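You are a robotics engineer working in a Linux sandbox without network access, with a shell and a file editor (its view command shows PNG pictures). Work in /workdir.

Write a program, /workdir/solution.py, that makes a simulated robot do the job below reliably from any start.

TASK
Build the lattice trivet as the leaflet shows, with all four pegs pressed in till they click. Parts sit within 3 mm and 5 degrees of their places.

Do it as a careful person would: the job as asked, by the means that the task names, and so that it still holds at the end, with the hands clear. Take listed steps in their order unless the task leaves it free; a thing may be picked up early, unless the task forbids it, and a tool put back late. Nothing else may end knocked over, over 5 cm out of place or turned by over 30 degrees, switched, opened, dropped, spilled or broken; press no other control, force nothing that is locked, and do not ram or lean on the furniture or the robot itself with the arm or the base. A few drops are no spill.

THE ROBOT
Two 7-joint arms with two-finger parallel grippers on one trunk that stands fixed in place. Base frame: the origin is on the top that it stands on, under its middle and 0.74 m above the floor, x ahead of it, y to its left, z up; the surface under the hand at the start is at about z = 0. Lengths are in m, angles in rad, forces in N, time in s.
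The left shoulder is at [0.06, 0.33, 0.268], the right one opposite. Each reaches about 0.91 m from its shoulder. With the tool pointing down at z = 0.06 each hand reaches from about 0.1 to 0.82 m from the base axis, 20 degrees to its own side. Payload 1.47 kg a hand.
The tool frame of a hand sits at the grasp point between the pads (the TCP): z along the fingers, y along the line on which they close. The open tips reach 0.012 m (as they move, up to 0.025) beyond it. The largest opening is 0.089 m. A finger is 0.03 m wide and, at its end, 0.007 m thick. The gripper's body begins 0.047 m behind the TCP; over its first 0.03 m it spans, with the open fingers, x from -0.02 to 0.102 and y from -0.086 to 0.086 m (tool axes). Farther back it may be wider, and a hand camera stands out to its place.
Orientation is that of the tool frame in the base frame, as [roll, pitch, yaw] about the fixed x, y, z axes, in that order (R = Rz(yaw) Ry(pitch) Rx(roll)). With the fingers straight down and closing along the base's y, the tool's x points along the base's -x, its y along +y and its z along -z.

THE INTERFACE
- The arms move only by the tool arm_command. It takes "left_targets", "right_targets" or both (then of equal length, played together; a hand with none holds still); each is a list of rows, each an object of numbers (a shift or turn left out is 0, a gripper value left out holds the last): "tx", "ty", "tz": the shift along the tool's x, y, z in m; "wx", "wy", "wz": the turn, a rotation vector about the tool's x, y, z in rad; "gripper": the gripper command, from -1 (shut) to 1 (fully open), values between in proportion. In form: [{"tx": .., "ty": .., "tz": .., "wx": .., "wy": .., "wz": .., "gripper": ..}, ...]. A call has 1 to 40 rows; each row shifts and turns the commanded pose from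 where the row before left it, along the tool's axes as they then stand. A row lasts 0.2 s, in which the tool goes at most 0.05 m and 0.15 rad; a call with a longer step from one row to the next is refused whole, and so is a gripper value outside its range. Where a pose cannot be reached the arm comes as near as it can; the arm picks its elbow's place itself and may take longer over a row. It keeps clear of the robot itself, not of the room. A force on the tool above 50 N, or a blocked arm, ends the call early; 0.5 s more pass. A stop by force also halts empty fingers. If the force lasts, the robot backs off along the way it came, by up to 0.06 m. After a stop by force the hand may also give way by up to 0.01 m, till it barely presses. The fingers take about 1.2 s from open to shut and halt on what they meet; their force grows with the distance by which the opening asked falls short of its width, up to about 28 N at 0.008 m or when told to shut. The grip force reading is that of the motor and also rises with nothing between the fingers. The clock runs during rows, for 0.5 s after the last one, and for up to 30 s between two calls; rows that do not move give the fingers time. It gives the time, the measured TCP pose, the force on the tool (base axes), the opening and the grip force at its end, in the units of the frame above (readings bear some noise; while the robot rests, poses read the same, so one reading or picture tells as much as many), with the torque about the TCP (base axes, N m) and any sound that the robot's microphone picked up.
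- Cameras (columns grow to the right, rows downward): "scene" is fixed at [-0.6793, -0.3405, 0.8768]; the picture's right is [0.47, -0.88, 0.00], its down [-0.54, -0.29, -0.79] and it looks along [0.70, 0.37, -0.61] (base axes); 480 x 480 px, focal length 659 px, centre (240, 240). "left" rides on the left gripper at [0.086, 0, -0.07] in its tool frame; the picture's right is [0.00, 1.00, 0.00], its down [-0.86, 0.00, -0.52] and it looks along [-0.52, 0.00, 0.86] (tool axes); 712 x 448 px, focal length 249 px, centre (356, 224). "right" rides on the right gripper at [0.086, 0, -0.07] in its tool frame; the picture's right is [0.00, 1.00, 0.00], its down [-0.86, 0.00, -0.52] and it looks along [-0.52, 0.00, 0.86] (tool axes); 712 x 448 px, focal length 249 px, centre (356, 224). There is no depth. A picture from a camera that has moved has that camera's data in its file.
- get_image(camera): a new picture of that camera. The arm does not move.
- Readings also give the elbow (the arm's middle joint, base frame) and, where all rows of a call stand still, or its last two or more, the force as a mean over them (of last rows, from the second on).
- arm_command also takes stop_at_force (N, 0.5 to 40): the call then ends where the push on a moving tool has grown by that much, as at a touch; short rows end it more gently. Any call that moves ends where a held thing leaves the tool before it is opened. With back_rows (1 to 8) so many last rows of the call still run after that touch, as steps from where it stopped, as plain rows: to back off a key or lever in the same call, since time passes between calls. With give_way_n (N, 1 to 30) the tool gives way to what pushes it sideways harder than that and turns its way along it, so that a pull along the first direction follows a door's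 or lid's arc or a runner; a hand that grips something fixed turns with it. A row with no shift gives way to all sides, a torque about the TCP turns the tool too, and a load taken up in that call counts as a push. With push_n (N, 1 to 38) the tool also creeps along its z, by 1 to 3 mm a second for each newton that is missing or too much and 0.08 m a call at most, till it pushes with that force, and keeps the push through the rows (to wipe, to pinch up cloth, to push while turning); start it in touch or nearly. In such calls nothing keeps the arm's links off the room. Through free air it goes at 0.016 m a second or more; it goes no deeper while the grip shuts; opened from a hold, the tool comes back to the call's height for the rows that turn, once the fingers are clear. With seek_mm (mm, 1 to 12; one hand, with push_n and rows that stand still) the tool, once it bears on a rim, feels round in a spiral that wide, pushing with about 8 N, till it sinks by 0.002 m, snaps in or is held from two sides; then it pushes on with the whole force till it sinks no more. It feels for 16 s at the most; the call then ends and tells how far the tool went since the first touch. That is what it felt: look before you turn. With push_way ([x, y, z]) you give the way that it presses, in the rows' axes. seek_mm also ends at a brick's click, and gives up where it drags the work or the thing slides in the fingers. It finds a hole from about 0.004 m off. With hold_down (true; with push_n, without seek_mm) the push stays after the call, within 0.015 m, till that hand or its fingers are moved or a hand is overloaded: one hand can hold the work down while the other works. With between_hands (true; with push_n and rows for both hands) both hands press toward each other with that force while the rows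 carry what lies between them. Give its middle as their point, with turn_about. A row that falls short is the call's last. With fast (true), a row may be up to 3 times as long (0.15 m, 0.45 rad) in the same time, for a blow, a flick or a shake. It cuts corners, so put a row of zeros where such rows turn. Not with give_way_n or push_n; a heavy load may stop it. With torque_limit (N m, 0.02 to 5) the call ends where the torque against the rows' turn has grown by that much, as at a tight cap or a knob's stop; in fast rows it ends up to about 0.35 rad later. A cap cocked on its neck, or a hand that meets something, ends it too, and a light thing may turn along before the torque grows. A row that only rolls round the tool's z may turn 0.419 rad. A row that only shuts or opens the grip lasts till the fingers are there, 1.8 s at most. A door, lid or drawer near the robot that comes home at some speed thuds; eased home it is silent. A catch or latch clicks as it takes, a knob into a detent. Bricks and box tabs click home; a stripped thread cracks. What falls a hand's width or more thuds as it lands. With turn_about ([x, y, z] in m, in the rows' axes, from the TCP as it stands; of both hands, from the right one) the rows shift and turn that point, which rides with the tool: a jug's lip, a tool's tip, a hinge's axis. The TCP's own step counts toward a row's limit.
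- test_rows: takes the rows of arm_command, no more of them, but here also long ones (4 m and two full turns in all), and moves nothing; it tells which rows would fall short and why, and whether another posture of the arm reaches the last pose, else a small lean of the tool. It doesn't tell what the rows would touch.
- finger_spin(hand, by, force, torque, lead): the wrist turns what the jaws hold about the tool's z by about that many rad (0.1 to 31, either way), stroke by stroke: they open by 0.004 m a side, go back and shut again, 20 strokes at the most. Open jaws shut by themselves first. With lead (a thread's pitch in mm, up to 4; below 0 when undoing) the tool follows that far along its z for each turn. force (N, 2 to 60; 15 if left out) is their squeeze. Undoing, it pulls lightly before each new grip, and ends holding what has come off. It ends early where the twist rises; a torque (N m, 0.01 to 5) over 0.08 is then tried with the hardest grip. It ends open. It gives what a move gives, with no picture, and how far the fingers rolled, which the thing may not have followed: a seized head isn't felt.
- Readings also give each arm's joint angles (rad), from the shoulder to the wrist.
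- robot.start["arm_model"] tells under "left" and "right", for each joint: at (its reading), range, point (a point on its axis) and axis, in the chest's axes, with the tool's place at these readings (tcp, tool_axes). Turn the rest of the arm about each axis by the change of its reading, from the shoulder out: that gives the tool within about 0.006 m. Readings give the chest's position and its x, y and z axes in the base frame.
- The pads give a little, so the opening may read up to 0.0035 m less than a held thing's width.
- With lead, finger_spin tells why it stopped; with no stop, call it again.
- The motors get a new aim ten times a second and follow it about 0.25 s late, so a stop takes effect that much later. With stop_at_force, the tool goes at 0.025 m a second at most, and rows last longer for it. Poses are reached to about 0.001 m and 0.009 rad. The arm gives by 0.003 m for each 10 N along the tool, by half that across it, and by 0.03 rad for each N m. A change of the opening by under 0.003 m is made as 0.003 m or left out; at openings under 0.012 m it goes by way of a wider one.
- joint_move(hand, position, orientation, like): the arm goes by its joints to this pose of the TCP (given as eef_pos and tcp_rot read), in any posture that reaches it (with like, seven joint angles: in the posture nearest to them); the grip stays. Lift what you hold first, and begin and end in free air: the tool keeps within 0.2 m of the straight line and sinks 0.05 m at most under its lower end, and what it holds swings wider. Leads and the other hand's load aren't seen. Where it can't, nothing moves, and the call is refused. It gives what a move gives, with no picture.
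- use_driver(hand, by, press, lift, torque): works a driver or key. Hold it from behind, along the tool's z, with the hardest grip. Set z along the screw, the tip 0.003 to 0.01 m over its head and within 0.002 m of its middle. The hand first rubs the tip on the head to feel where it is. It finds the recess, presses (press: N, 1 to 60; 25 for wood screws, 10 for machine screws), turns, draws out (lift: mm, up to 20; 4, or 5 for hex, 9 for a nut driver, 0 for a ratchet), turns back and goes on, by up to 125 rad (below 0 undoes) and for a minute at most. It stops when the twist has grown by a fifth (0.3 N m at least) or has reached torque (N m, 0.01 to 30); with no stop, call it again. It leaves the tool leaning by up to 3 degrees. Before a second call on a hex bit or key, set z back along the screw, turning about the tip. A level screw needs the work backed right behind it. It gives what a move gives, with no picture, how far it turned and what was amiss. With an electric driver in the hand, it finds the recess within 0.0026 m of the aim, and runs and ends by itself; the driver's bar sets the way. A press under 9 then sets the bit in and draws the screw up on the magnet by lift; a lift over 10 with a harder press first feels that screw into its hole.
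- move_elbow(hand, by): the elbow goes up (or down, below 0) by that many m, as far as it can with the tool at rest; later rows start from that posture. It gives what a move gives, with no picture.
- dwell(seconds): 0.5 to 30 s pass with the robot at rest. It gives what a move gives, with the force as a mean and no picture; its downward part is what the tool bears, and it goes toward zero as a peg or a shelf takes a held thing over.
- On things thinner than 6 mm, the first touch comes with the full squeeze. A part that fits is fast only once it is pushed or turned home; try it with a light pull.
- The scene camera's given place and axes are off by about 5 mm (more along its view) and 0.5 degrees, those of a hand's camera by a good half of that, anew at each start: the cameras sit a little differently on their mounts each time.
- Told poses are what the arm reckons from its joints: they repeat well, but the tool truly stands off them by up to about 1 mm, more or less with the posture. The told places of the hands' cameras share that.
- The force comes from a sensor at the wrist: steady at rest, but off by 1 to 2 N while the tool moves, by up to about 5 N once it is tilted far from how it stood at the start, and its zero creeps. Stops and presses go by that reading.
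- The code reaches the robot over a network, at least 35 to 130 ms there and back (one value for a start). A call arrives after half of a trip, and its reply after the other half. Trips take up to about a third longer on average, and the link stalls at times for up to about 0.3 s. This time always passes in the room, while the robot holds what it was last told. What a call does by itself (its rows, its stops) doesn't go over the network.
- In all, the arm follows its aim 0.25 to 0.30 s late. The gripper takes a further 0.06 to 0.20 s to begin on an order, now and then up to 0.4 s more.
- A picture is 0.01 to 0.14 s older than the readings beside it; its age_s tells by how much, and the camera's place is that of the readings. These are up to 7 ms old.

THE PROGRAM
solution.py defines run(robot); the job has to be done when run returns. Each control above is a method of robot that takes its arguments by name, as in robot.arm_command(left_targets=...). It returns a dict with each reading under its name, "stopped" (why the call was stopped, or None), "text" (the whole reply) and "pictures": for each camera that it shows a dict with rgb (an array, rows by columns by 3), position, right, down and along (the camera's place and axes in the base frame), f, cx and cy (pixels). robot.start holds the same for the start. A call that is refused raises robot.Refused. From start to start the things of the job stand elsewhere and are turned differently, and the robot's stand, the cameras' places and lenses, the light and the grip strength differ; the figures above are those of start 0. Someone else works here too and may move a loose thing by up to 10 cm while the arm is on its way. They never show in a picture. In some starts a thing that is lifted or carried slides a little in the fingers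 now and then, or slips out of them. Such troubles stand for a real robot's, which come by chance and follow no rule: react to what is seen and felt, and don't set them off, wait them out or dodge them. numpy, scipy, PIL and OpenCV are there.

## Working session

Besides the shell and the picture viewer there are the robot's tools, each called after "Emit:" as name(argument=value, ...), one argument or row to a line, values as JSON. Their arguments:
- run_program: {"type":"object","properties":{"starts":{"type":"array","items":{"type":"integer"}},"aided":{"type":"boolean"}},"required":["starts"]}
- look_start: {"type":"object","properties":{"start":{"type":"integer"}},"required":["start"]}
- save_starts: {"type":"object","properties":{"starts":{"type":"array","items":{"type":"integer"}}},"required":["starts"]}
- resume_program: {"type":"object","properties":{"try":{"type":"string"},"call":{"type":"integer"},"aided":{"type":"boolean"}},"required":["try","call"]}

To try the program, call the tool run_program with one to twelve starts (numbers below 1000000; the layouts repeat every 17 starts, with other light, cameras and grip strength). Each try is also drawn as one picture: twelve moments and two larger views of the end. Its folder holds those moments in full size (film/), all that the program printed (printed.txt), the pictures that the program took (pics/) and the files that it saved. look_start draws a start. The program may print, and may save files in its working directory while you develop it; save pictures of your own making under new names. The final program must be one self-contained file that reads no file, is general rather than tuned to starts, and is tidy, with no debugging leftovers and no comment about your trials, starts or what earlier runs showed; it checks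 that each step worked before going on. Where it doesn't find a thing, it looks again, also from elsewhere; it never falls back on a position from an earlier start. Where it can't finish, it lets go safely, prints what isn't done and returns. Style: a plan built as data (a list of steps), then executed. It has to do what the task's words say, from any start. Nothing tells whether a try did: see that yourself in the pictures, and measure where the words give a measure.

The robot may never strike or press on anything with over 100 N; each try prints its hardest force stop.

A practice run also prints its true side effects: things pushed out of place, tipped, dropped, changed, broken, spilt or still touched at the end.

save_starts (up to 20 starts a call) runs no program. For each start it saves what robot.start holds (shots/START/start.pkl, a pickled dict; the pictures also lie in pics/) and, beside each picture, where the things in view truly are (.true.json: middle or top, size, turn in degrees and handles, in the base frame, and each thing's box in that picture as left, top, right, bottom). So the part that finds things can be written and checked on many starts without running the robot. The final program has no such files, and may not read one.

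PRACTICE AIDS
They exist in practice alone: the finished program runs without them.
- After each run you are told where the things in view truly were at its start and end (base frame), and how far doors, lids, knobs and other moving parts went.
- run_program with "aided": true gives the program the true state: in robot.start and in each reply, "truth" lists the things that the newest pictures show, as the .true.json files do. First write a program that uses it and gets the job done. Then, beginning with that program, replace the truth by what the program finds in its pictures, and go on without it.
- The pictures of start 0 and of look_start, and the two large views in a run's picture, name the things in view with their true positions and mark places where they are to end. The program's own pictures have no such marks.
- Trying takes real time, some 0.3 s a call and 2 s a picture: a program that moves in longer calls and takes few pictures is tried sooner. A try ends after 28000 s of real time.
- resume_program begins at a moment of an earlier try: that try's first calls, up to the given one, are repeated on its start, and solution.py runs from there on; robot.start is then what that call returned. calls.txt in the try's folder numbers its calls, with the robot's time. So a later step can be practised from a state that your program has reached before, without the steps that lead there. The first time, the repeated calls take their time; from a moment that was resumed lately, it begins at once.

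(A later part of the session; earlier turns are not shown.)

```bash
cd /workdir && cat src/b_vision.py
```

```text
# ---------------------------------------------------------------- pictures

def tip_reach(gap):
    """How far the fingertips stand beyond the TCP at an opening."""
    return np.interp(gap, np.array([0, 13, 22, 31, 44, 89]) * MM, np.array([24.1, 25.2, 25.1, 24.8, 23.6, 12.2]) * MM)


def finger_boxes(gap):
    """Generous boxes round the fingers, in the tool's frame."""
    half, tip = gap / 2 / MM, tip_reach(gap) / MM
    return np.array([box(-wide, wide, s * (half + inner), s * (half + outer), top, low)
                     for s in (-1, 1) for wide, inner, outer, top, low in
                     ((16, -1, 10, -50, tip + 1.5), (17, 2, 22, -50, tip - 30), (18, 5, 45, -50, tip - 55))])


BASES = {"left": np.array([0.06, 0.33]), "right": np.array([0.06, -0.33])}
STAND = np.array([box(-50, 50, -25, 25, 0, 45), box(-25, 25, -50, 50, 0, 45), box(-40, 40, -40, 40, 0, 65),
                  box(-30, 30, -30, 30, 0, 110), box(-90, 80, -24, 24, 88, 115), box(-90, 30, -36, 36, 88, 115),
                  box(-60, 20, -22, 22, 110, 300), box(-130, -10, -22, 22, 300, 700)])
COLUMNS = np.array([box(15, 105, y - 45, y + 45, 0, 270) for y in (-330, 330)])


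@dataclass(eq=False)
class Thing:
    kind: str
    pose: np.ndarray
    shape: Shape = None

    def __post_init__(self):
        self.shape = self.shape or SHAPES[self.kind]

    def at(self, pose):
        return Thing(self.kind, pose, self.shape)

    @property
    def middle(self):
        return apply(self.pose, self.shape.bounds.mean(0))

    @property
    def top(self):
        return apply(self.pose, corners(self.shape.bounds))[:, 2].max()

    @property
    def astray(self):
        """Whether a loose part lies otherwise than it came: rolled over, tilted or on top of something."""
        raised = self.pose[2, 3] - PEG_IN_BLOCK * (self.kind == "peg")
        return self.shape.roll > 0 or self.pose[2, 2] < np.cos(3 * DEG) or abs(raised) > 4.5 * MM

    def distance(self, points):
        return box_distance(self.shape.boxes, apply(inv(self.pose), points))

    def rolled(self, quarters):
        """The same bar, described with another of its long faces as its underside."""
        shape = ROLLED[self.kind][(self.shape.roll + quarters) % len(ROLLED[self.kind])]
        move = shift(z=self.shape.size[2] / 2) @ spin(0, -quarters * np.pi / 2) @ shift(z=-shape.size[2] / 2)
        return Thing(self.kind, self.pose @ move, shape)

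    def alike(self, pose):
        """The same part as it lies, described by a pose that may be turned end for end."""
        mirrored = self.shape.roll % 2 and pose[:3, 0] @ self.pose[:3, 0] < 0
        return (self.rolled(2) if mirrored else self).at(pose)

    def righted(self):
        """The same part, described with its y axis as level as can be; a bar's z axis points up, a peg's x axis down."""
        if self.kind == "peg":
            return self.at(self.pose @ spin(2, np.arctan2(-self.pose[2, 1], -self.pose[2, 0])))
        return max(map(self.rolled, range(4)), key=lambda bar: bar.pose[2, 2])


class View:
    """A hand camera's picture, prepared for measuring."""

    def __init__(self, picture, hand, tool, gap, mount):
        self.rgb = picture["rgb"]
        self.image = cv2.GaussianBlur(self.rgb.astype(np.float32), (0, 0), 0.6)
        self.log, self.shade = np.log(self.image + 4), -self.image.mean(2)
        self.hand, self.tool, self.gap, self.f = hand, tool, gap, picture["f"]
        self.centre = np.array([picture["cx"], picture["cy"]]) - 0.5
        self.size = np.array(self.rgb.shape[1::-1])
        warmth = cv2.GaussianBlur(self.log[..., 0] - self.log[..., 2], (0, 0), 0.7)
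        self.remount(mount)
        calm = np.where(self.clear, cv2.blur(warmth, (7, 7)), 9).astype(np.float32)
        table = cv2.blur(cv2.morphologyEx(calm, cv2.MORPH_OPEN, np.ones((91, 91))).clip(max=1), (31, 31))
        self.wood = np.clip((warmth - table - 0.12) / 0.16, 0, 1)

    def remount(self, mount):
        """Sets the camera's pose in the tool's frame, and masks the gripper."""
        self.camera = self.tool @ mount
        self.clear = ~self.paint([corners(b) for b in finger_boxes(self.gap)], self.tool)
        self.clear[-32:] = False

    def project(self, points, pose=np.eye(4)):
        seen = apply(inv(self.camera) @ pose, points)
        return seen[:, :2] / np.maximum(seen[:, 2:], 5 * MM) * self.f + self.centre

    def paint(self, hulls, pose):
        mask = np.zeros(self.size[::-1], np.uint8)
        for hull in hulls:
            outline = cv2.convexHull((self.project(hull, pose).clip(-3e4, 3e4) * 16).astype(np.int32))
            cv2.fillConvexPoly(mask, outline, 1, shift=4)
        return mask > 0

    def in_sight(self, pixels):
        u, v = np.rint(pixels).clip(0, self.size - 1).astype(int).T
        return ((pixels > 3) & (pixels < self.size - 4)).all(1) & self.clear[v, u]

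    def hidden(self, points, things):
        """Which points (base frame) the robot's stand or the given things hide."""
        eye = self.camera[:3, 3]
        covered = behind(np.vstack([STAND, COLUMNS]), eye, points)
        for thing in things:
            back = inv(thing.pose)
            near = behind(thing.shape.bounds[None], apply(back, eye), apply(back, points))
            covered[near] |= behind(thing.shape.boxes, apply(back, eye), apply(back, points[near]))
        return covered

    def edges(self, thing, others):
        """The thing's visible edge samples: their points, pixels and normals in the picture."""
        points, tangents = thing.shape.edges(apply(inv(thing.pose), self.camera[:3, 3]))
        pixels = self.project(points, thing.pose)
        seen = self.in_sight(pixels) & ~self.hidden(apply(thing.pose, points), others)
        points, pixels = points[seen], pixels[seen]
        along = self.project(points + tangents[seen] * 0.1 * MM, thing.pose) - pixels
        return points, pixels, along[:, ::-1] * (-1, 1) / (np.linalg.norm(along, axis=1, keepdims=True) + 1e-9)

    def outline(self, thing, others):
        """The edge samples on the thing's silhouette, with their normals pointing out."""
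        points, pixels, normals = self.edges(thing, others)
        mask = self.paint(thing.shape.hulls(), thing.pose).astype(np.float32)
        side = sample(mask, pixels - 2 * normals) - sample(mask, pixels + 2 * normals)
        rim = np.abs(side) > 0.7
        return points[rim], pixels[rim], normals[rim] * np.sign(side[rim])[:, None]

    def marks(self, thing, others, wide=False):
        """The edge samples by which to find a thing, the layer that shows them, and the least step that counts."""
        if thing.shape.black:
            return *self.outline(thing, others), self.shade, 5
        return (*self.outline(thing, others), self.wood, 0.12) if wide else (*self.edges(thing, others), self.image, 4)


def sample(image, pixels):
    if pixels.size == 0:
        return np.zeros(pixels.shape[:-1] + image.shape[2:])
    grid = pixels.reshape(len(pixels), -1, 2).astype(np.float32)
    values = cv2.remap(image, grid[..., 0], grid[..., 1], cv2.INTER_LINEAR, borderMode=cv2.BORDER_REPLICATE)
    return values.reshape(pixels.shape[:-1] + image.shape[2:])


def find_edges(image, pixels, normals, radius):
    """Offset and strength of the edge across each pixel: any edge in a colour image, a fall in a plain one."""
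    steps = np.arange(-radius - 1, radius + 1.01, 0.5)
    line = pixels[:, None] + steps[:, None] * normals[:, None]
    aside = (normals[:, ::-1] * (-1, 1))[:, None]
    values = sum(sample(image, line + k * aside) for k in (-1, 0, 1)) / 3
    fall = values[:, :-2] - values[:, 2:]
    strength = np.linalg.norm(fall, axis=2) if fall.ndim == 3 else fall
    steps = steps[1:-1]
    best = (strength * np.exp(-0.5 * (steps / radius) ** 2)).argmax(1).clip(1, len(steps) - 2)
    before, peak, after = (strength[np.arange(len(best)), best + k] for k in (-1, 0, 1))
    fine = np.clip(0.5 * (before - after) / np.minimum(before - 2 * peak + after, -1e-6), -1, 1)
    return steps[best] + 0.5 * fine, peak


# How far a pose may be off before a fit: x, y, z, roll, pitch, yaw in the thing's own axes.
ON_TABLE = np.array([20 * MM, 20 * MM, 1 * MM, 0.2 * DEG, 0.2 * DEG, 10 * DEG])
AFLOAT = np.array([20 * MM, 20 * MM, 5 * MM, 1 * DEG, 1 * DEG, 10 * DEG])
LEVEL = np.array([3 * MM, 3 * MM, 0.5 * MM, 0.2 * DEG, 0.2 * DEG, 3 * DEG])
IN_HAND = np.array([1 * MM, 2 * MM, 0.5 * MM, 0.3 * DEG, 0.4 * DEG, 1.5 * DEG])
TUMBLED = np.array([3 * MM, 3 * MM, 3 * MM, 6 * DEG, 6 * DEG, 6 * DEG])
UPRIGHT = np.array([3 * MM, 3 * MM, 0.05 * MM, 0.05 * DEG, 0.05 * DEG, 0.05 * DEG])
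COARSE, FINE = (12, 9, 6, 4), (3, 2, 1.5, 1.5)


def fit(thing, views, radii, slack, others=()):
    """Moves the thing till its edges lie on those in the views; wide searches use its outline against the table."""
    step = np.zeros(6)
    for radius in radii:
        now, matches = thing.at(thing.pose @ twist(step)), []
        for view in views:
            points, pixels, normals, layer, least = view.marks(now, others, radius > FINE[0])
            offsets, strength = find_edges(layer, pixels, normals, radius)
            good = strength > least
            matches.append((view, points[good], (pixels + offsets[:, None] * normals)[good], normals[good]))

        def misses(x):
            pose = thing.pose @ twist(x)
            return np.concatenate([((v.project(p, pose) - q) * n).sum(1) for v, p, q, n in matches])

        scale = radius / 4
        for _ in range(4):
            miss = misses(step)
            slope = np.column_stack([(misses(step + d) - miss) / 1e-6 for d in np.eye(6) * 1e-6])
            weight = 0.2 / (scale ** 2 + miss ** 2)
            step = step - np.linalg.solve(slope.T * weight @ slope + np.diag(slack ** -2.0),
                                          slope.T * weight @ miss + step / slack ** 2)
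    return thing.at(thing.pose @ twist(step))


def borne_out(pixels, normals, layer, least):
    offsets, strength = find_edges(layer, pixels, normals, 2)
    return (np.abs(offsets) < 0.7) & (strength > least)


def support(thing, view, others=()):
    """The share of the thing's visible edges that the picture bears out, and how many there are."""
    hits = borne_out(*view.marks(thing, others)[1:])
    return hits.sum() / max(len(hits), 1), len(hits)


def presence(thing, view, others):
    """The thing's support, lessened where the picture shows edges that it ought to hide."""
    shown = []
    for other in others:
        points, pixels, normals = view.edges(other, [rest for rest in others if rest is not other])
        covered = view.hidden(apply(other.pose, points), [thing])
        shown += list(borne_out(pixels[covered], normals[covered], view.image, 4))
    return support(thing, view, others)[0] - 0.5 * sum(shown) / max(len(shown), 1)


def scan(thing, view, poses, others=()):
    """The thing at that one of many nearby poses where its edges match the picture best."""
    points, _, normals, layer, least = view.marks(thing, others)
    scores = []
    for batch in np.array_split(poses, 1 + len(poses) // 2000):
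        pixels = view.project((points @ batch[:, :3, :3].transpose(0, 2, 1) + batch[:, None, :3, 3]).reshape(-1, 3))
        seen = view.in_sight(pixels).reshape(len(batch), -1)
        pixels = pixels.reshape(len(batch), -1, 2)
        fall = sample(layer, pixels - normals) - sample(layer, pixels + normals)
        scores.append((np.tanh((np.linalg.norm(fall, axis=2) if fall.ndim == 3 else fall) / (5 * least)) * seen).sum(1))
    return thing.at(poses[np.concatenate(scores).argmax()])


def nearby(pose, reach, spacing=MM):
    """Level shifts of a pose."""
    ticks = np.arange(-reach, reach + spacing / 2, spacing)
    return np.array([shift(x, y) for x in ticks for y in ticks]) @ pose
```

```bash
cd /workdir && cat src/c_finding.py src/c_strays.py
```

```text
# ---------------------------------------------------------------- finding things

CELL = 3 * MM
TABLE_AREA = np.array([[-0.2, -0.5], [0.8, 0.8]])


def table_map(views, area, z, layer):
    """What most views agree on at height z over the area, for a layer of the pictures (0 to 1)."""
    x, y = np.meshgrid(*(np.arange(a, b, CELL) for a, b in area.T))
    points = np.column_stack([x.ravel(), y.ravel(), np.full(x.size, z)])
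    votes = np.full((len(views), len(points)), 2, np.float32)
    for vote, view in zip(votes, views):
        pixels = view.project(points)
        ray = points - view.camera[:3, 3]
        seen = view.in_sight(pixels) & (np.hypot(ray[:, 0], ray[:, 1]) < -1.8 * ray[:, 2])
        vote[:] = sample(layer(view), pixels.reshape(*x.shape, 2)).ravel()
        seen[seen & (vote < 0.5)] &= ~view.hidden(points[seen & (vote < 0.5)], ())
        vote[~seen] = 2
    votes.sort(axis=0)
    count = (votes < 2).sum(0)
    return np.where(count > 0, votes[count // 4, np.arange(len(points))], 0.2).astype(np.float32).reshape(x.shape)


def footprint_peaks(evidence, area, footprint, least):
    """The places and turns at which a footprint (boxes) stands out in a table map, best first."""
    reach = int(np.linalg.norm(np.abs(footprint).max((0, 1))[:2]) / CELL) + 6
    x, y = np.meshgrid(*[np.arange(-reach, reach + 1) * CELL] * 2)
    distance = box_distance(footprint + [[0, 0, -1], [0, 0, 1]], np.c_[x.ravel(), y.ravel(), 0 * x.ravel()])
    inner, outer = distance < 0, (distance > 4 * MM) & (distance < 12 * MM)
    kernel = (inner / inner.sum() - outer / outer.sum()).reshape(x.shape).astype(np.float32)
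    yaws = np.arange(0, 180, 3)
    scores = np.array([cv2.filter2D(evidence, -1, cv2.warpAffine(
        kernel, cv2.getRotationMatrix2D((reach, reach), -float(yaw), 1), x.shape), borderType=cv2.BORDER_CONSTANT)
        for yaw in yaws])
    best = scores.max(0)
    rows, columns = np.nonzero((best >= cv2.dilate(best, np.ones((11, 11)))) & (best > least))
    return [(best[r, c], flat(*(area[0] + np.array([c, r]) * CELL), 0, yaws[scores[:, r, c].argmax()] * DEG))
            for r, c in sorted(zip(rows, columns), key=lambda at: -best[at])]


def is_dark_wood(thing, view):
    """The dark wood is redder than the rest of the kit, in any light."""
    pixels = view.project(grid_in(thing.shape.bounds * (0.8, 0, 0) + (0, 0, 9 * MM), 3 * MM), thing.pose)
    pixels = pixels[view.in_sight(pixels) & (sample(view.wood, pixels) > 0.9)]
    if len(pixels) < 5:
        return None
    plain = view.log[view.clear & (view.wood == 0)][::20]
    red, green, blue = (sample(view.log, pixels) - np.median(plain - plain[:, 1:2], axis=0)).T
    return np.median(red - green) > 0.46 * np.median(red - blue)


def best_views(thing, views):
    """The views that show most of the thing, from near and from above."""
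    def worth(view):
        ray = apply(inv(thing.pose), view.camera[:3, 3])
        points = thing.shape.points[::7]
        seen = view.in_sight(view.project(points, thing.pose)) & ~view.hidden(apply(thing.pose, points), ())
        return seen.mean() ** 4 * abs(view.camera[2, 3]) / np.linalg.norm(ray) ** 2
    return sorted(views, key=worth, reverse=True)


def locate(guess, view, others=()):
    """Fits a roughly known wooden thing in a view; gives the fit's support and the thing."""
    best = (0.0, guess)
    slides = (0,) if guess.kind == "frame" else (0, -16 * MM, 16 * MM)
    for slide, radii in [(0, FINE)] + [(slide, COARSE[1:] + FINE) for slide in slides]:
        thing = fit(guess.at(guess.pose @ shift(slide)), [view], radii, ON_TABLE, others)
        share, count = support(thing, view, others)
        best = max(best, (share * (count > 60), thing), key=first)
    return best


def locate_near(guess, view, reach, others, slack=UPRIGHT):
    """Fits a thing that is known but for a small level shift; gives the fit's support and the thing."""
    thing = fit(scan(guess, view, nearby(guess.pose, reach), others), [view], FINE, slack, others)
    share, count = support(thing, view, others)
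    return share * (count > 20), thing


def locate_peg(pose, view, reach):
    """Fits a peg that stands in the block."""
    return locate_near(Thing("peg", pose), view, reach, [Thing("block", at_height(pose, 0))])


def locate_part(guess, view, others):
    """Fits a loose part from close by; gives the fit's support and the part."""
    if guess.astray:
        return locate_near(guess, view, 10 * MM, others, TUMBLED / 4)
    if guess.kind == "peg":
        return locate_peg(guess.pose, view, 12 * MM)
    share, part = locate(guess, view, others)
    return share, fit(part.at(at_height(part.pose, 0)), [view], FINE, LEVEL, others)


def overlaps(one, other):
    """Whether two things would share a good part of their room."""
    points = apply(inv(other.pose) @ one.pose, grid_in(one.shape.bounds, 10 * MM))
    return (box_distance(other.shape.bounds[None], points) < 3 * MM).mean() > 0.12


def find_wood(views, wanted, known=(), area=TABLE_AREA):
    """Finds wooden things on the table, up to the wanted number of each kind, beside the known ones."""
    evidence = table_map(views, area, 9 * MM, lambda view: view.wood)
    guesses = []
    for kind in wanted:
        for score, pose in footprint_peaks(evidence, area, SHAPES[kind].boxes, 0.4)[:24]:
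            for yaw in (0, np.pi / 2) if kind == "frame" else (0,):
                guess = Thing(kind, pose @ spin(2, yaw))
                if any(overlaps(guess, thing) for thing in known):
                    continue
                checks = [locate(guess, view, known) for view in best_views(guess, views)[:4]
                          if kind == "frame" or is_dark_wood(guess, view) == (kind == "dark")]
                if checks:
                    share, thing = max(checks, key=first)
                    guesses.append((share + 0.4 * score, thing))
    found = []
    for merit, thing in sorted(guesses, key=lambda guess: -guess[0]):
        if merit > 0.97 and sum(other.kind == thing.kind for other in found) < wanted[thing.kind] \
                and not any(overlaps(thing, other) for other in [*known, *found]):
            found.append(thing)
    return found


def true_mount(mount, frame, views):
    """A hand camera's pose in the tool's frame, refined from the frame as it is seen from several sides."""
    seen = [inv(view.camera) @ fit(frame, [view], COARSE + FINE, AFLOAT * (1, 1, 2, 1, 1, 1)).pose for view in views]

    def misses(x):
        place = frame.pose @ flat(*x[6:])
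        each = [step_of(inv(place) @ view.tool @ mount @ twist(x[:6]) @ pose) / np.repeat([0.7 * MM, 0.15 * DEG], 3)
                for view, pose in zip(views, seen)]
        return np.concatenate(each + [x[:6] / np.repeat([4 * MM, 0.5 * DEG], 3), [place[2, 3] / MM]])

    return mount @ twist(least_squares(misses, np.zeros(10), x_scale=MM, loss="soft_l1", f_scale=2).x[:6])


def raised_points(views):
    """Points that stand clear above the table, from features that two views share."""
    sift, matcher = cv2.SIFT_create(contrastThreshold=0.02), cv2.BFMatcher()
    features = []
    for view in views:
        keys, marks = sift.detectAndCompute(cv2.cvtColor(view.rgb, cv2.COLOR_RGB2GRAY), view.clear.astype(np.uint8))
        if len(keys) > 10:
            lens = np.array([[view.f, 0, view.centre[0]], [0, view.f, view.centre[1]], [0, 0, 1]])
            features.append((view, lens @ inv(view.camera)[:3], np.array([key.pt for key in keys]), marks))
    found = [np.zeros((0, 3))]
    for (one, lens1, at1, marks1), (two, lens2, at2, marks2) in itertools.combinations(features, 2):
        pairs = np.array([(a.queryIdx, a.trainIdx) for a, b in matcher.knnMatch(marks1, marks2, 2)
                          if a.distance < 0.8 * b.distance])
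        if len(pairs) and np.linalg.norm((one.camera - two.camera)[:3, 3]) > 0.07:
            at1, at2 = at1[pairs[:, 0]], at2[pairs[:, 1]]
            points = cv2.triangulatePoints(lens1, lens2, at1.T, at2.T)
            points = (points[:3] / points[3]).T
            miss = np.abs(one.project(points) - at1).max(1) + np.abs(two.project(points) - at2).max(1)
            inside = ((points[:, :2] > TABLE_AREA[0]) & (points[:, :2] < TABLE_AREA[1])).all(1)
            found.append(points[(miss < 3) & inside & (points[:, 2] > 0.04) & (points[:, 2] < 0.3)])
    return np.vstack(found)


def find_leaflet(views):
    """The leaning board that carries the leaflet, or None."""
    points = raised_points(views)
    best = (14, None, None)
    for yaw in np.arange(0, 360, 2) * DEG:
        axes = turn(2, yaw) @ turn(0, LEAN)
        depth = points @ axes[:, 2]
        near = np.abs(depth[:, None] - depth) < 6 * MM
        if len(points) and near.sum(1).max() > best[0]:
            best = (near.sum(1).max(), axes, points[near[near.sum(1).argmax()]])
    _, axes, points = best
    if axes is None:
        return None
    along, _, out = (points @ axes).T
    middle = axes[:, 0] * np.percentile(along, (2, 98)).mean() + axes[:, 2] * np.median(out)
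    return Thing("leaflet", pose_of(middle - axes[:, 1] * middle[2] / axes[2, 1], axes))


# ---------------------------------------------------------------- finding a part that has fallen

SECTORS = 12
# Two points (mm) between which each part is solid.
CORES = {"dark": ((-80, 0, 7), (80, 0, 7)), "pale": ((-74, 0, 13), (74, 0, 13)),
         "keeper": ((-80, 0, 5), (80, 0, 5)), "peg": ((0, 0, 22), (0, 0, 28))}


def sector(x, y):
    return np.rint(np.arctan2(y, x) * SECTORS / np.pi).astype(int) % SECTORS


def fresh_edges(view, known):
    """For each direction of an edge's normal: how near each pixel lies to an edge that no known thing explains."""
    smooth = cv2.GaussianBlur(view.image, (0, 0), 0.8)
    dx, dy = (cv2.Sobel(smooth, cv2.CV_32F, *order) for order in ((1, 0), (0, 1)))
    channel = (dx ** 2 + dy ** 2).argmax(2)[..., None]
    dx, dy = (np.take_along_axis(slope, channel, 2)[..., 0] for slope in (dx, dy))
    edges, facing = cv2.Canny(dx.astype(np.int16), dy.astype(np.int16), 12, 24, L2gradient=True) > 0, sector(dx, dy)
    explained = np.zeros((SECTORS, *edges.shape), np.uint8)
    for thing in known:
        _, pixels, normals = view.edges(thing, [other for other in known if other is not thing])
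        for along, k in itertools.product((-2, 0, 2), (-1, 0, 1)):
            u, v = np.rint(pixels + along * normals[:, ::-1] * (-1, 1)).astype(int).T
            explained[(sector(*normals.T) + k) % SECTORS, v, u] = 1
    for k in range(SECTORS):
        edges &= (facing != k) | (cv2.dilate(explained[k], np.ones((3, 3))) == 0)
    distances = [cv2.distanceTransform((~edges | ((facing - k + 1) % SECTORS > 2)).astype(np.uint8), cv2.DIST_L2, 3)
                 for k in range(SECTORS)]
    return view.clear / (1 + (np.array(distances) / 2) ** 2)


def pixels_at(view, poses, points):
    """Where some points of a thing appear for each of many poses."""
    placed = points @ poses[:, :3, :3].transpose(0, 2, 1) + poses[:, None, :3, 3]
    return view.project(placed.reshape(-1, 3)).reshape(len(poses), -1, 2)


def cells(view, pixels):
    """The rows and columns of pixels."""
    return tuple(np.rint(pixels).clip(0, view.size - 1).astype(int).transpose(2, 0, 1)[::-1])


def scatter(shape, spot, reach, count, rng):
    """Random poses in which a part may have come to rest round a spot, flat on the table or on other things."""
    propped = rng.random(count) < 0.85
    if shape.black:
        axes = turn(1, (77 + propped * rng.uniform(-77, 50, count)) * DEG)
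    else:
        axes = turn(1, propped * rng.uniform(-13, 13, count) * DEG * rng.integers(2, size=count))
        axes = axes @ turn(0, rng.integers(4, size=count) * np.pi / 2)
    poses = np.tile(np.eye(4), (count, 1, 1))
    poses[:, :3, :3] = turn(2, rng.uniform(0, 2 * np.pi, count)) @ axes
    poses[:, :2, 3] = spot + rng.uniform(-reach, reach, (count, 2))
    lowest = (axes[:, 2] @ np.vstack(shape.hulls())[::3].T).min(1)
    poses[:, 2, 3] = propped * rng.uniform(-8 * MM, 28 * MM, count).clip(min=0) - lowest
    return poses


def jostle(shape, poses, size, rng):
    """The poses with random small changes; for a bar, now and then shifted by a notch or turned over."""
    count, middle = len(poses), shift(z=shape.size[2] * (0.8 if shape.black else 0.5))
    spread = (1, 1, 1, 150, 150, 0) if shape.black else (3, 1, 1, 80, 12, 12)
    steps = rng.normal(size=(count, 6)) * (rng.random((count, 6)) < 0.5) * size * spread
    if not shape.black:
        steps[:, 0] += rng.choice((-32 * MM, 0, 32 * MM), count, p=(0.05, 0.9, 0.05))
    moves = np.tile(np.eye(4), (count, 1, 1))
    moves[:, :3, 3], moves[:, :3, :3] = steps[:, :3], Rotation.from_rotvec(steps[:, 3:]).as_matrix()
    if not shape.black:
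        moves[:, :3, :3] @= turn(0, np.pi * (rng.random(count) < 0.1))
    return poses @ middle @ moves @ inv(middle)


class Search:
    """Pictures from several sides, prepared for finding a part of one kind in any pose among the known things."""

    def __init__(self, kind, views, known):
        self.kind, self.shape, self.views, self.known = kind, SHAPES[kind], views, known
        self.core = np.linspace(*CORES[kind], 6) * MM
        chosen = np.linspace(0, len(self.shape.points) - 1, 70).astype(int)
        self.points, self.tangents = self.shape.points[chosen], self.shape.tangents[chosen]
        self.seen = [[fit(thing, [view], FINE, AFLOAT / 5, [other for other in known if other is not thing])
                      for thing in known] for view in views]
        self.edges = [fresh_edges(view, seen) for view, seen in zip(views, self.seen)]
        self.colours = []
        for view in views:
            dark = np.clip(2.5 - 3 * view.shade / np.median(view.shade[view.clear]), 0, 1)
            self.colours.append(np.where(view.clear, dark * (1 - view.wood) if self.shape.black else view.wood, 0.6))

    def colour_match(self, poses):
        return sum(colour[cells(view, pixels_at(view, poses, self.core))].mean(1) for view, colour in zip(self.views, self.colours))

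    def match(self, poses):
        total = self.colour_match(poses) / 3
        for view, edges in zip(self.views, self.edges):
            pixels = pixels_at(view, poses, self.points)
            along = pixels_at(view, poses, self.points + self.tangents * MM) - pixels
            total += edges[(sector(-along[..., 1], along[..., 0]), *cells(view, pixels))].mean(1)
        return total

    def guesses(self, spot, reach):
        """The likeliest different poses round a spot, from many random ones that are then improved by trial."""
        rng, poses = np.random.default_rng(0), []
        for _ in range(int(4 + reach / (5 * MM))):
            batch = scatter(self.shape, spot, reach, 50000, rng)
            batch = batch[np.argsort(-self.colour_match(batch))[:2000]]
            poses.append(batch[np.argsort(-self.match(batch))[:12]])
        poses = np.concatenate(poses)
        scores = self.match(poses)
        for size in np.geomspace(2.5 * MM, 0.4 * MM, 150):
            trials = jostle(self.shape, poses, size, rng)
            gains = self.match(trials) - scores
            poses[gains > 0], scores = trials[gains > 0], scores + gains.clip(min=0)
        parts = []
        for pose in poses[np.argsort(-scores)]:
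            part = Thing(self.kind, pose).righted()
            outline = apply(pose, self.points)
            if len(parts) < 10 and all(other.distance(outline).max() > 4 * MM for other in parts):
                parts.append(part)
        return [fit(part, self.views, FINE, TUMBLED, self.known).righted() for part in parts]

    def merit(self, part):
        """How well the pictures bear a part out, less if it would float or sink into something."""
        shares = sorted(presence(fit(part, [view], FINE[1:], TUMBLED / 5, seen), view, seen) for view, seen in zip(self.views, self.seen))
        points = apply(part.pose, np.vstack([part.shape.points, *part.shape.hulls()]))
        gap = min([points[:, 2].min()] + [thing.distance(points).min() for thing in self.known])
        note("   stray", np.round(shares, 2), gap * 1e3, part.shape.roll, part.middle * 1e3, np.arccos(part.pose[2, 2]) / DEG, yaw_of(part.pose) / DEG)
        return 0.7 * np.mean(shares[-2:]) + 0.3 * np.mean(shares) - 40 * max(0, abs(gap) - 2 * MM)
```

```bash
cd /workdir && cat src/d_kinematics.py src/e_arm.py src/z_dev.py
```

```text
# ---------------------------------------------------------------- the arms' reach and room

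SHOULDER_Z = 0.268
UPPER_ARM, FOREARM, WRIST = np.array([[0.0525, 0, 0.293], [-0.0776, 0, 0.3426], [-0.076, 0, 0.2468]])
LOWEST = np.array([-3.054, -2.024, -3.054, -0.052, -3.054, -1.658, -3.054])
HIGHEST = np.array([3.054, 2.059, 3.054, 3.159, 3.054, 3.106, 3.054])
MIRROR = {"left": np.array([-1, 1, -1, 1, -1, 1, -1]), "right": np.ones(7)}
FIXED = np.vstack([STAND, COLUMNS, [box(5, 115, y - 55, y + 55, 0, 15) for y in (-330, 330)]])
# Balls (x, y, z, radius) that fill the gripper, in the tool's frame.
GRIPPER = np.array([(0, 0, 3, 22), (55, 0, -82, 22), (84, 0, -82, 22), (-30, 0, -97, 20),
                    *[(0, y, z, 29) for y in (-28, 28) for z in (-50, -80, -110)],
                    *[(0, 0, z, 40) for z in (-150, -195, -240)]]) * MM
LIMB_RADIUS = 0.047
COMPASS = turn(2, np.arange(24) * np.pi / 12)[:, :2, 0]
UNSAFE = 6.0
# How far the tool may sink under the lower end of a long move by the joints.
SAG = 0.05


def chain(hand, joints):
    """For a batch of postures: the tool's poses, and points on the arm's middle line from the elbow on."""
    a = (joints * MIRROR[hand]).T
    axes = turn(2, a[0]) @ turn(1, a[1]) @ turn(2, a[2])
    elbow = np.r_[BASES[hand], SHOULDER_Z] + axes @ UPPER_ARM
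    axes = axes @ turn(1, a[3])
    bend, wrist = elbow + axes[:, :, 0] * FOREARM[0], elbow + axes @ FOREARM
    axes = axes @ turn(2, a[4]) @ turn(1, a[5])
    tools = np.tile(np.eye(4), (len(joints), 1, 1))
    tools[:, :3, :3], tools[:, :3, 3] = axes @ turn(2, a[6] - np.pi), wrist + axes @ WRIST
    return tools, np.stack([elbow, *np.linspace(bend, wrist, 6)], axis=1)


def postures(hand, tool):
    """Joint angles that put the tool at a pose, sampled along the arm's self-motion."""
    a7 = np.linspace(-3.05, 3.05, 163)
    wrist_axes = tool[:3, :3] @ turn(2, np.pi - a7)
    back = np.einsum("nji,nj->ni", wrist_axes, np.r_[BASES[hand], SHOULDER_Z] - tool[:3, 3] + wrist_axes @ WRIST)
    upper, fore = np.linalg.norm(UPPER_ARM), np.linalg.norm(FOREARM)
    found = []
    with np.errstate(invalid="ignore"):
        a4 = np.arccos(((back ** 2).sum(1) - upper ** 2 - fore ** 2) / (2 * upper * fore))
        a4 += np.arcsin(UPPER_ARM[0] / upper) - np.arcsin(FOREARM[0] / fore)
        back4 = -(turn(1, -a4) @ UPPER_ARM + FOREARM)
        for side in (1, -1):
            a6 = side * np.arccos(back4[:, 2] / np.hypot(back[:, 0], back[:, 2])) - np.arctan2(back[:, 0], back[:, 2])
            back5 = np.einsum("nij,nj->ni", turn(1, a6), back)
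            a5 = np.arctan2(back4[:, 1], back4[:, 0]) - np.arctan2(back5[:, 1], back5[:, 0])
            axes = wrist_axes @ turn(1, -a6) @ turn(2, -a5) @ turn(1, -a4)
            for s in (1, -1):
                found.append(np.c_[np.arctan2(s * axes[:, 1, 2], s * axes[:, 0, 2]), s * np.arccos(axes[:, 2, 2]),
                                   np.arctan2(s * axes[:, 2, 1], -s * axes[:, 2, 0]), a4, wrap(a5), wrap(a6), a7])
    joints = np.vstack(found) * MIRROR[hand]
    return joints[((joints > LOWEST) & (joints < HIGHEST)).all(1)]


def nearest_posture(hand, tool, like):
    joints = postures(hand, tool)
    change = ((joints - like) ** 2).sum(1)
    return joints[change.argmin()] if len(joints) and change.min() < 4 else None


def strain(joints):
    """How far postures are from the plain one, with the elbow up and no joint near its end."""
    margin = np.minimum(joints - LOWEST, HIGHEST - joints)
    cocked, folded = np.maximum(0, np.abs(joints[..., 5] - 1.1) - 0.9), np.maximum(0, joints[..., 3] - 2.87)
    return (joints[..., 2] ** 2 + joints[..., 4] ** 2 + 10 * cocked ** 2 + 40 * folded ** 2
            + 80 * (np.maximum(0, 0.2 - margin) ** 2).sum(-1))


def crowding(room):
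    return 40 * np.maximum(0, 0.04 - room) + 300 * np.maximum(0, 0.012 - room)


def balls(hand, joints, riding):
    """The centres and radii of balls that fill the arm and what rides on its tool, for a batch of postures."""
    tools, limb = chain(hand, joints)
    carried = riding[:, :3] @ tools[:, :3, :3].transpose(0, 2, 1) + tools[:, None, :3, 3]
    return np.concatenate([limb, carried], axis=1), np.r_[[LIMB_RADIUS] * limb.shape[1], riding[:, 3]]


class Room:
    """What an arm has to keep clear of. Walls may stand anywhere outside the spots known to be free."""

    def __init__(self):
        self.leaflet = None
        self.bounds = np.max([COMPASS @ base + 0.22 for base in BASES.values()], axis=0)

    def open_up(self, pose, radius=0.15):
        self.bounds = np.maximum(self.bounds, COMPASS @ pose[:2, 3] + radius)

    def from_leaflet(self, points):
        if self.leaflet is None:
            return np.ones(len(points))
        return self.leaflet.distance(points)

    def on_table(self, points):
        """Whether the points lie well inside the known table, clear of the robot and the leaflet."""
        inside = (self.bounds - points[:, :2] @ COMPASS.T).min() - 0.06
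        return min(inside, self.from_leaflet(points).min(), box_distance(FIXED, points).min()) > 0.04

    def clearance(self, hand, joints, riding=GRIPPER, other=None, floor=-1.0):
        """The least room round the arm in each posture; the other arm is given by its balls."""
        centres, radii = balls(hand, joints, riding)
        points = centres.reshape(-1, 3)
        room = [box_distance(FIXED, points), (self.bounds - points[:, :2] @ COMPASS.T).min(1) + 0.04]
        room += [np.linalg.norm(points - np.r_[BASES[side], SHOULDER_Z], axis=1) - (0.06 if side == hand else 0.09)
                 for side in HANDS]
        room.append(self.from_leaflet(points) - 5 * MM)
        if other:
            room.append((np.linalg.norm(points[:, None] - other[0], axis=2) - other[1]).min(1) - 0.02)
        room = np.min(room, axis=0).reshape(centres.shape[:2]) - radii
        return np.minimum(room, 4 * (centres[..., 2] - radii - floor)).min(1)

    def stance(self, hand, tool, hover=0.0, other=None):
        """The cost of working at a pose, and the best posture that far above it."""
        joints = postures(hand, tool)
        joints = joints[strain(joints).argsort()[:90]]
        if len(joints) == 0:
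            return np.inf, None
        costs = 0.5 * strain(joints) + crowding(self.clearance(hand, joints, other=other))
        above = nearest_posture(hand, shift(z=hover) @ tool, joints[costs.argmin()])
        if above is None:
            return np.inf, None
        return max(costs.min(), crowding(self.clearance(hand, above[None], other=other))[0]), above

    def route(self, hand, start, goal, riding, other, floor):
        """Postures that lead from one posture to another clear of everything, or None."""
        least = min(0.0, self.clearance(hand, np.array([start, goal]), riding, other, floor).min() - 4 * MM)

        def headroom(joints):
            centres, radii = balls(hand, joints[None], riding)
            return (centres[0, :, 2] - radii).min() - floor

        def leg(one, two):
            length = np.abs(two - one).max()
            room = self.clearance(hand, np.linspace(one, two, 3 + int(length / 0.05)), riding, other, floor)
            may_sink = np.abs(two - one)[:6].max() > 0.5 and min(headroom(one), headroom(two)) < SAG
            return 0.3 + length * (0.3 + crowding(room).mean()) + crowding(room).max() + 10 * may_sink + 100 * (room.min() < least)

        def exits(end):
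            tool = chain(hand, end[None])[0][0]
            steps = [(0, 0, z) for z in (0.05, 0.12, 0.25)]
            steps += [(*(far * way), z) for way in COMPASS[::3] for far, z in ((0.06, 0.01), (0.1, 0.06), (0.1, 0.2))]
            vias = [nearest_posture(hand, shift(*step) @ tool, end) for step in steps]
            return [(0.0, end)] + [(leg(end, via), via) for via in vias if via is not None]

        best = (100, None)
        for (out, one), (back, two) in sorted(itertools.product(exits(start), exits(goal)), key=lambda p: p[0][0] + p[1][0]):
            if out + back + 0.3 + 0.3 * np.abs(two - one).max() < best[0]:
                best = min(best, (out + back + leg(one, two), [start, one, two, goal]), key=first)
        if best[1] is None:
            return None
        return [joints for one, two in zip(best[1], best[1][1:]) if one is not two
                for joints in np.linspace(one, two, 2 + int(np.abs(two - one)[:6].max() / 1.2))[1:]]


# ---------------------------------------------------------------- driving an arm

HIGH = 0.36
PLAY = np.repeat([0.9 * MM, 0.4 * DEG], 3)


class Trouble(Exception):
    """A step did not go as planned."""


def between(poses, step, swing):
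    """Poses along the straight legs from each pose to the next, without the first."""
    out = []
    for one, two in zip(poses, poses[1:]):
        leg = step_of(inv(one) @ two)
        count = max(1, int(np.ceil(max(np.linalg.norm(leg[:3]) / step, np.linalg.norm(leg[3:]) / swing) - 1e-3)))
        out += [one @ twist(leg * (i + 1) / count) for i in range(count)]
    return out


class Arm:
    """One arm. Rows are steps from the commanded pose, so that pose (the aim) is kept track of."""

    def __init__(self, robot, hand):
        self.robot, self.hand = robot, hand
        self.read(robot.start)
        self.aim, self.held, self.still = self.pose, None, True
        picture = (robot.start.get("pictures") or {}).get(hand) or robot.get_image(camera=hand)["pictures"][hand]
        axes = Rotation.from_matrix(np.column_stack([picture[axis] for axis in ("right", "down", "along")]))
        self.mount = inv(self.pose) @ pose_of(picture["position"], axes.as_matrix())

    def read(self, reply):
        turned = Rotation.from_euler("xyz", reply[self.hand + "_tcp_rot"]).as_matrix()
        self.pose = pose_of(reply[self.hand + "_eef_pos"], turned)
        self.joints = np.array(reply[self.hand + "_joint angles"])
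        self.gap = reply[self.hand + "_finger_gap"]
        self.force = np.array(reply[self.hand + "_wrist_force"])
        self.stopped, self.text, self.still = reply.get("stopped"), reply.get("text", ""), False

    @property
    def tips(self):
        """The height of the fingertips."""
        return apply(self.pose, np.array([0, 0, tip_reach(self.gap)]))[2]

    @property
    def holding(self):
        return bool(self.held) and self.gap > self.held.shape.size[1] - 4 * MM

    @property
    def riding(self):
        return np.vstack([GRIPPER, self.held.shape.balls(self.held.pose)]) if self.held else GRIPPER

    def load(self):
        """The held part in the base frame."""
        return self.held.at(self.pose @ self.held.pose)

    def rows(self, path):
        steps = [step_of(inv(one) @ two) for one, two in zip([self.aim] + path, path)]
        return [dict(zip(("tx", "ty", "tz", "wx", "wy", "wz"), map(float, step))) for step in steps]

    def send(self, rows, **options):
        try:
            self.read(self.robot.arm_command(**{self.hand + "_targets": rows}, **options))
        except self.robot.Refused as refusal:
            raise Trouble(f"the {self.hand} arm refused: {refusal}")

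    def settle(self):
        if not self.still:
            self.read(self.robot.dwell(seconds=0.5))
            self.still = True

    def legs(self, poses):
        """The aim and the poses, without repeats."""
        poses = [self.aim, *poses]
        return poses[:1] + [two for one, two in zip(poses, poses[1:]) if not np.allclose(one, two, atol=2e-5)]

    def can(self, *poses):
        """Whether the arm can follow these poses by rows from its present posture."""
        rows = self.rows(between(self.legs(poses), 0.02, 0.14))
        return not rows or "every row is in reach" in self.test(rows)

    def reaches(self, pose):
        """Whether the arm can get to a pose in any posture."""
        answer = self.test(self.rows([pose]))
        return "every row is in reach" in answer or "another posture of the arm reaches" in answer

    def test(self, rows):
        return self.robot.test_rows(**{self.hand + "_targets": rows})["text"]

    def play(self, poses, step, swing, **options):
        """Runs through the poses; False where it stopped at a touch that was asked for."""
        path = between(self.legs(poses), step, swing)
        for first in range(0, len(path), 40):
            part = path[first:first + 40]
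            self.send(self.rows(part), **options)
            if self.stopped and "row's line" not in self.stopped:
                self.aim = self.pose
                raise Trouble(f"the {self.hand} arm {self.stopped}")
            if self.stopped:
                fine = between([self.aim] + part, 0.2 * MM if step < 0.01 else 2 * MM, 0.002)
                self.aim = min(fine, key=lambda pose: np.linalg.norm(step_of(inv(pose) @ self.pose) / PLAY))
                return False
            self.aim = part[-1]
        return True

    def move(self, *poses, step=0.04):
        """Goes through the poses in free air and ends on the last one."""
        for _ in range(3):
            self.play(poses, step, 0.14)
            if (np.abs(step_of(inv(self.aim) @ self.pose)) > PLAY).any():
                self.settle()
            off = step_of(inv(self.aim) @ self.pose)
            excess = off - off.clip(-PLAY, PLAY)
            if not excess.any():
                return
            self.aim = self.aim @ twist(off if (np.abs(off) > 3 * PLAY).any() else excess)
            poses = poses[-1:]
        if (np.abs(off) > 3 * PLAY).any():
            raise Trouble(f"the {self.hand} arm fell short")

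    def feel(self, *poses, force=3.0, step=2 * MM, swing=0.4 * DEG):
        """Goes slowly through the poses; True where it touched something on the way."""
        return not self.play(poses, step, swing, stop_at_force=force)

    def push(self, force, seek=False):
        """Presses straight down for a second, giving way to the sides or feeling round for a hole."""
        manner = {"seek_mm": 4} if seek else {"give_way_n": 1}
        self.send([{"tz": 0.0}] * 5, push_n=force, push_way=(-self.pose[2, :3]).tolist(), **manner)
        self.aim = self.pose

    def rise(self, height):
        self.move(shift(z=height) @ self.aim)

    def grip(self, gap):
        self.send([{"gripper": float(np.clip(gap / 0.0444 - 1, -1, 1))}])

    def jump(self, pose, like):
        """Goes by the joints to a pose in free air; False where the robot refuses."""
        turned = Rotation.from_matrix(pose[:3, :3]).as_euler("xyz")
        try:
            self.read(self.robot.joint_move(hand=self.hand, position=pose[:3, 3].tolist(),
                                            orientation=turned.tolist(), like=like.tolist()))
        except self.robot.Refused as refusal:
            note("refused", str(refusal)[:200])
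            return False
        self.aim = self.pose if self.stopped else pose
        note("jump", self.hand, pose[:3, 3], like, np.abs(self.joints - like).max())
        if self.stopped:
            raise Trouble(f"the {self.hand} arm {self.stopped}")
        return True

    def balls(self, joints=None):
        centres, radii = balls(self.hand, (self.joints if joints is None else joints)[None], self.riding)
        return centres[0], radii

    def look(self):
        self.settle()
        picture = self.robot.get_image(camera=self.hand)["pictures"][self.hand]
        return View(picture, self.hand, self.pose, self.gap, self.mount)


# ---- development only
import pickle, time, traceback
np.set_printoptions(precision=2, suppress=True, linewidth=200, legacy='1.25')
_LOG, _VIEWS, _FITS = [], [], {}
def note(*a):
    _LOG.append(f"[{len(_VIEWS)}|{_CALLS[0]}] " + " ".join(f"{x:.4g}" if isinstance(x, float) else str(tuple(round(v, 2) for v in x)) if isinstance(x, tuple) else str(x) for x in a))
_CALLS = [0]
class _Spy:
    def __init__(s, r): s._r = r; s.truth = None
    def __getattr__(s, k):
        f = getattr(s._r, k)
        if k in ('start', 'Refused'): return f
        def g(**kw):
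            _CALLS[0] += 1
            r = f(**kw)
            if k == 'get_image': s.pic = r['pictures'][kw['camera']]; s.truth = r.get('truth')
            elif k != 'test_rows':
                x = {a: b for a, b in r.items() if not a.startswith(('left', 'right', 'chest', 'stop')) and a not in ('time', 'stopped', 'text', 'pictures', 'truth')}
                if x or (r.get('stopped') and 'stop_at_force' not in kw): note('   !', k, (r.get('stopped') or '')[:110], x or '')
            elif 'every row is in reach' not in r['text'] and 'another posture' not in r['text']: note('   test', r['text'][-170:])
            return r
        return g
_NAMES = dict(dark='dark slat', pale='pale slat', keeper='keeper bar', peg='black peg', frame='trivet frame')
def spy(part, view):
    truth = _VIEWS[view.n]['truth']
    if not truth: return ''
    c = apply(part.pose, part.shape.bounds.mean(0))
    ts = [t for t in truth if t.get('name') == _NAMES[part.kind]]
    if not ts: return 'T?'
    t = min(ts, key=lambda t: np.linalg.norm(np.array(t['centre']) - c))
    return f"T{np.round(part.pose[:3, :3].T @ (np.array(t['centre']) - c) * 1e3, 0)} tilt {t.get('tilt')}"
_look, _fit, _run = Arm.look, fit, run
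def _l(s):
    v = _look(s); v.n = len(_VIEWS)
    _VIEWS.append(dict(pic=s.robot.pic, truth=s.robot.truth, tool=s.pose, gap=s.gap, hand=s.hand, mount=s.mount)); return v
Arm.look = _l
def fit(thing, views, *a, **k):
    t = _fit(thing, views, *a, **k)
    for v in views: _FITS.setdefault(v.n, {})[t.kind] = (thing.pose, t.pose)
    return t
RESUME = None
_STATES = {}
def _dump(job):
    T = lambda t: t and (t.kind, t.pose, t.shape.roll)
    return dict(arms={h: (a.aim, a.mount, T(a.held)) for h, a in job.arms.items()}, bounds=job.room.bounds, leaflet=T(job.room.leaflet), frame=T(job.frame),
                working=job.working and job.working.hand, loose=[T(t) for t in job.loose], filled={p.name: q for p, q in job.filled.items()}, done=set(job.done), clicked={p.name for p in job.clicked}, call=_CALLS[0])
def dev_start(job):
    if RESUME:
        d = pickle.load(open(RESUME[0], 'rb'))[RESUME[1]]; T = lambda t: t and Thing(t[0], t[1], ROLLED[t[0]][t[2]] if t[2:] and t[2] else None); _CALLS[0] += d['call']
        for h, a in job.arms.items(): a.aim, a.mount, a.held = d['arms'][h][0], d['arms'][h][1], T(d['arms'][h][2])
        job.room.bounds, job.room.leaflet, job.frame, job.working = d['bounds'], T(d['leaflet']), T(d['frame']), job.arms[d['working']]
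        job.loose, job.filled, job.done = [T(t) for t in d['loose']], {p: d['filled'][p.name] for p in PLACES if p.name in d['filled']}, d['done']
        job.clicked = {p for p in PLACES if p.name in d.get('clicked', ())}
        if RESUME[1].startswith('recover'): job.recover()
STOP = None
def dev_step(job, name):
    if name == STOP: raise SystemError('stop')
    name += str(sum(k.startswith('clear up') for k in _STATES)) * (name == 'clear up')
    note("STEP", name); _STATES.setdefault(name, _dump(job))
_recover = Job.recover
def _rec(job):
    name = f"recover{sum(k.startswith('recover') for k in _STATES)}"; note("STEP", name); _STATES[name] = _dump(job); _recover(job)
Job.recover = _rec
CHAOS = None
_pick = Job.pick
_RNG = []
def _chaos_pick(job, carry):
    _pick(job, carry)
    if not CHAOS or carry.source.astray: return
    if not _RNG: _RNG.append(np.random.default_rng(int(abs(job.frame.pose[0, 3]) * 1e7)))
    rng, arm = _RNG[0], carry.arm
    if isinstance(CHAOS, list):
        if CHAOS[0] is None or CHAOS[0][0] != carry.source.kind: return
        _, u, roll, side = CHAOS.pop(0); CHAOS.append(None)
    else:
        if rng.random() > CHAOS.get(carry.source.kind, 0) or not carry.goals: return
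        u, roll, side = rng.uniform(0, 1.1), rng.uniform(-30, 30), rng.normal() * 0.01
    goal = carry.goals[0] if carry.goals else job.frame.pose
    way = [carry.start @ twist(step_of(inv(carry.start) @ goal) * min(u, 1))][0] @ shift(0, side)
    way = upright(at_height(way, 0))
    if job.travel(arm, way @ inv(arm.held.pose), job.headway + 0.004):
        arm.move(arm.aim @ shift(z=0.025) @ spin(0, roll * DEG) @ shift(z=-0.025))
    note("CHAOS", carry.source.kind, u, roll, arm.load().middle * 1e3)
    arm.grip(arm.gap + 0.012); arm.grip(0)
    raise Trouble("chaos")
Job.pick = _chaos_pick
def run(robot):
    t0 = time.time()
    try: _run(_Spy(robot))
    except Exception: note(traceback.format_exc()); print(traceback.format_exc()[-300:])
    open('log.txt', 'w').write("\n".join(_LOG) + "\n"); pickle.dump((_VIEWS, _FITS), open('views.pkl', 'wb'))
    pickle.dump(_STATES, open('states.pkl', 'wb'))
    print('real', round(time.time() - t0), 'views', len(_VIEWS))
```

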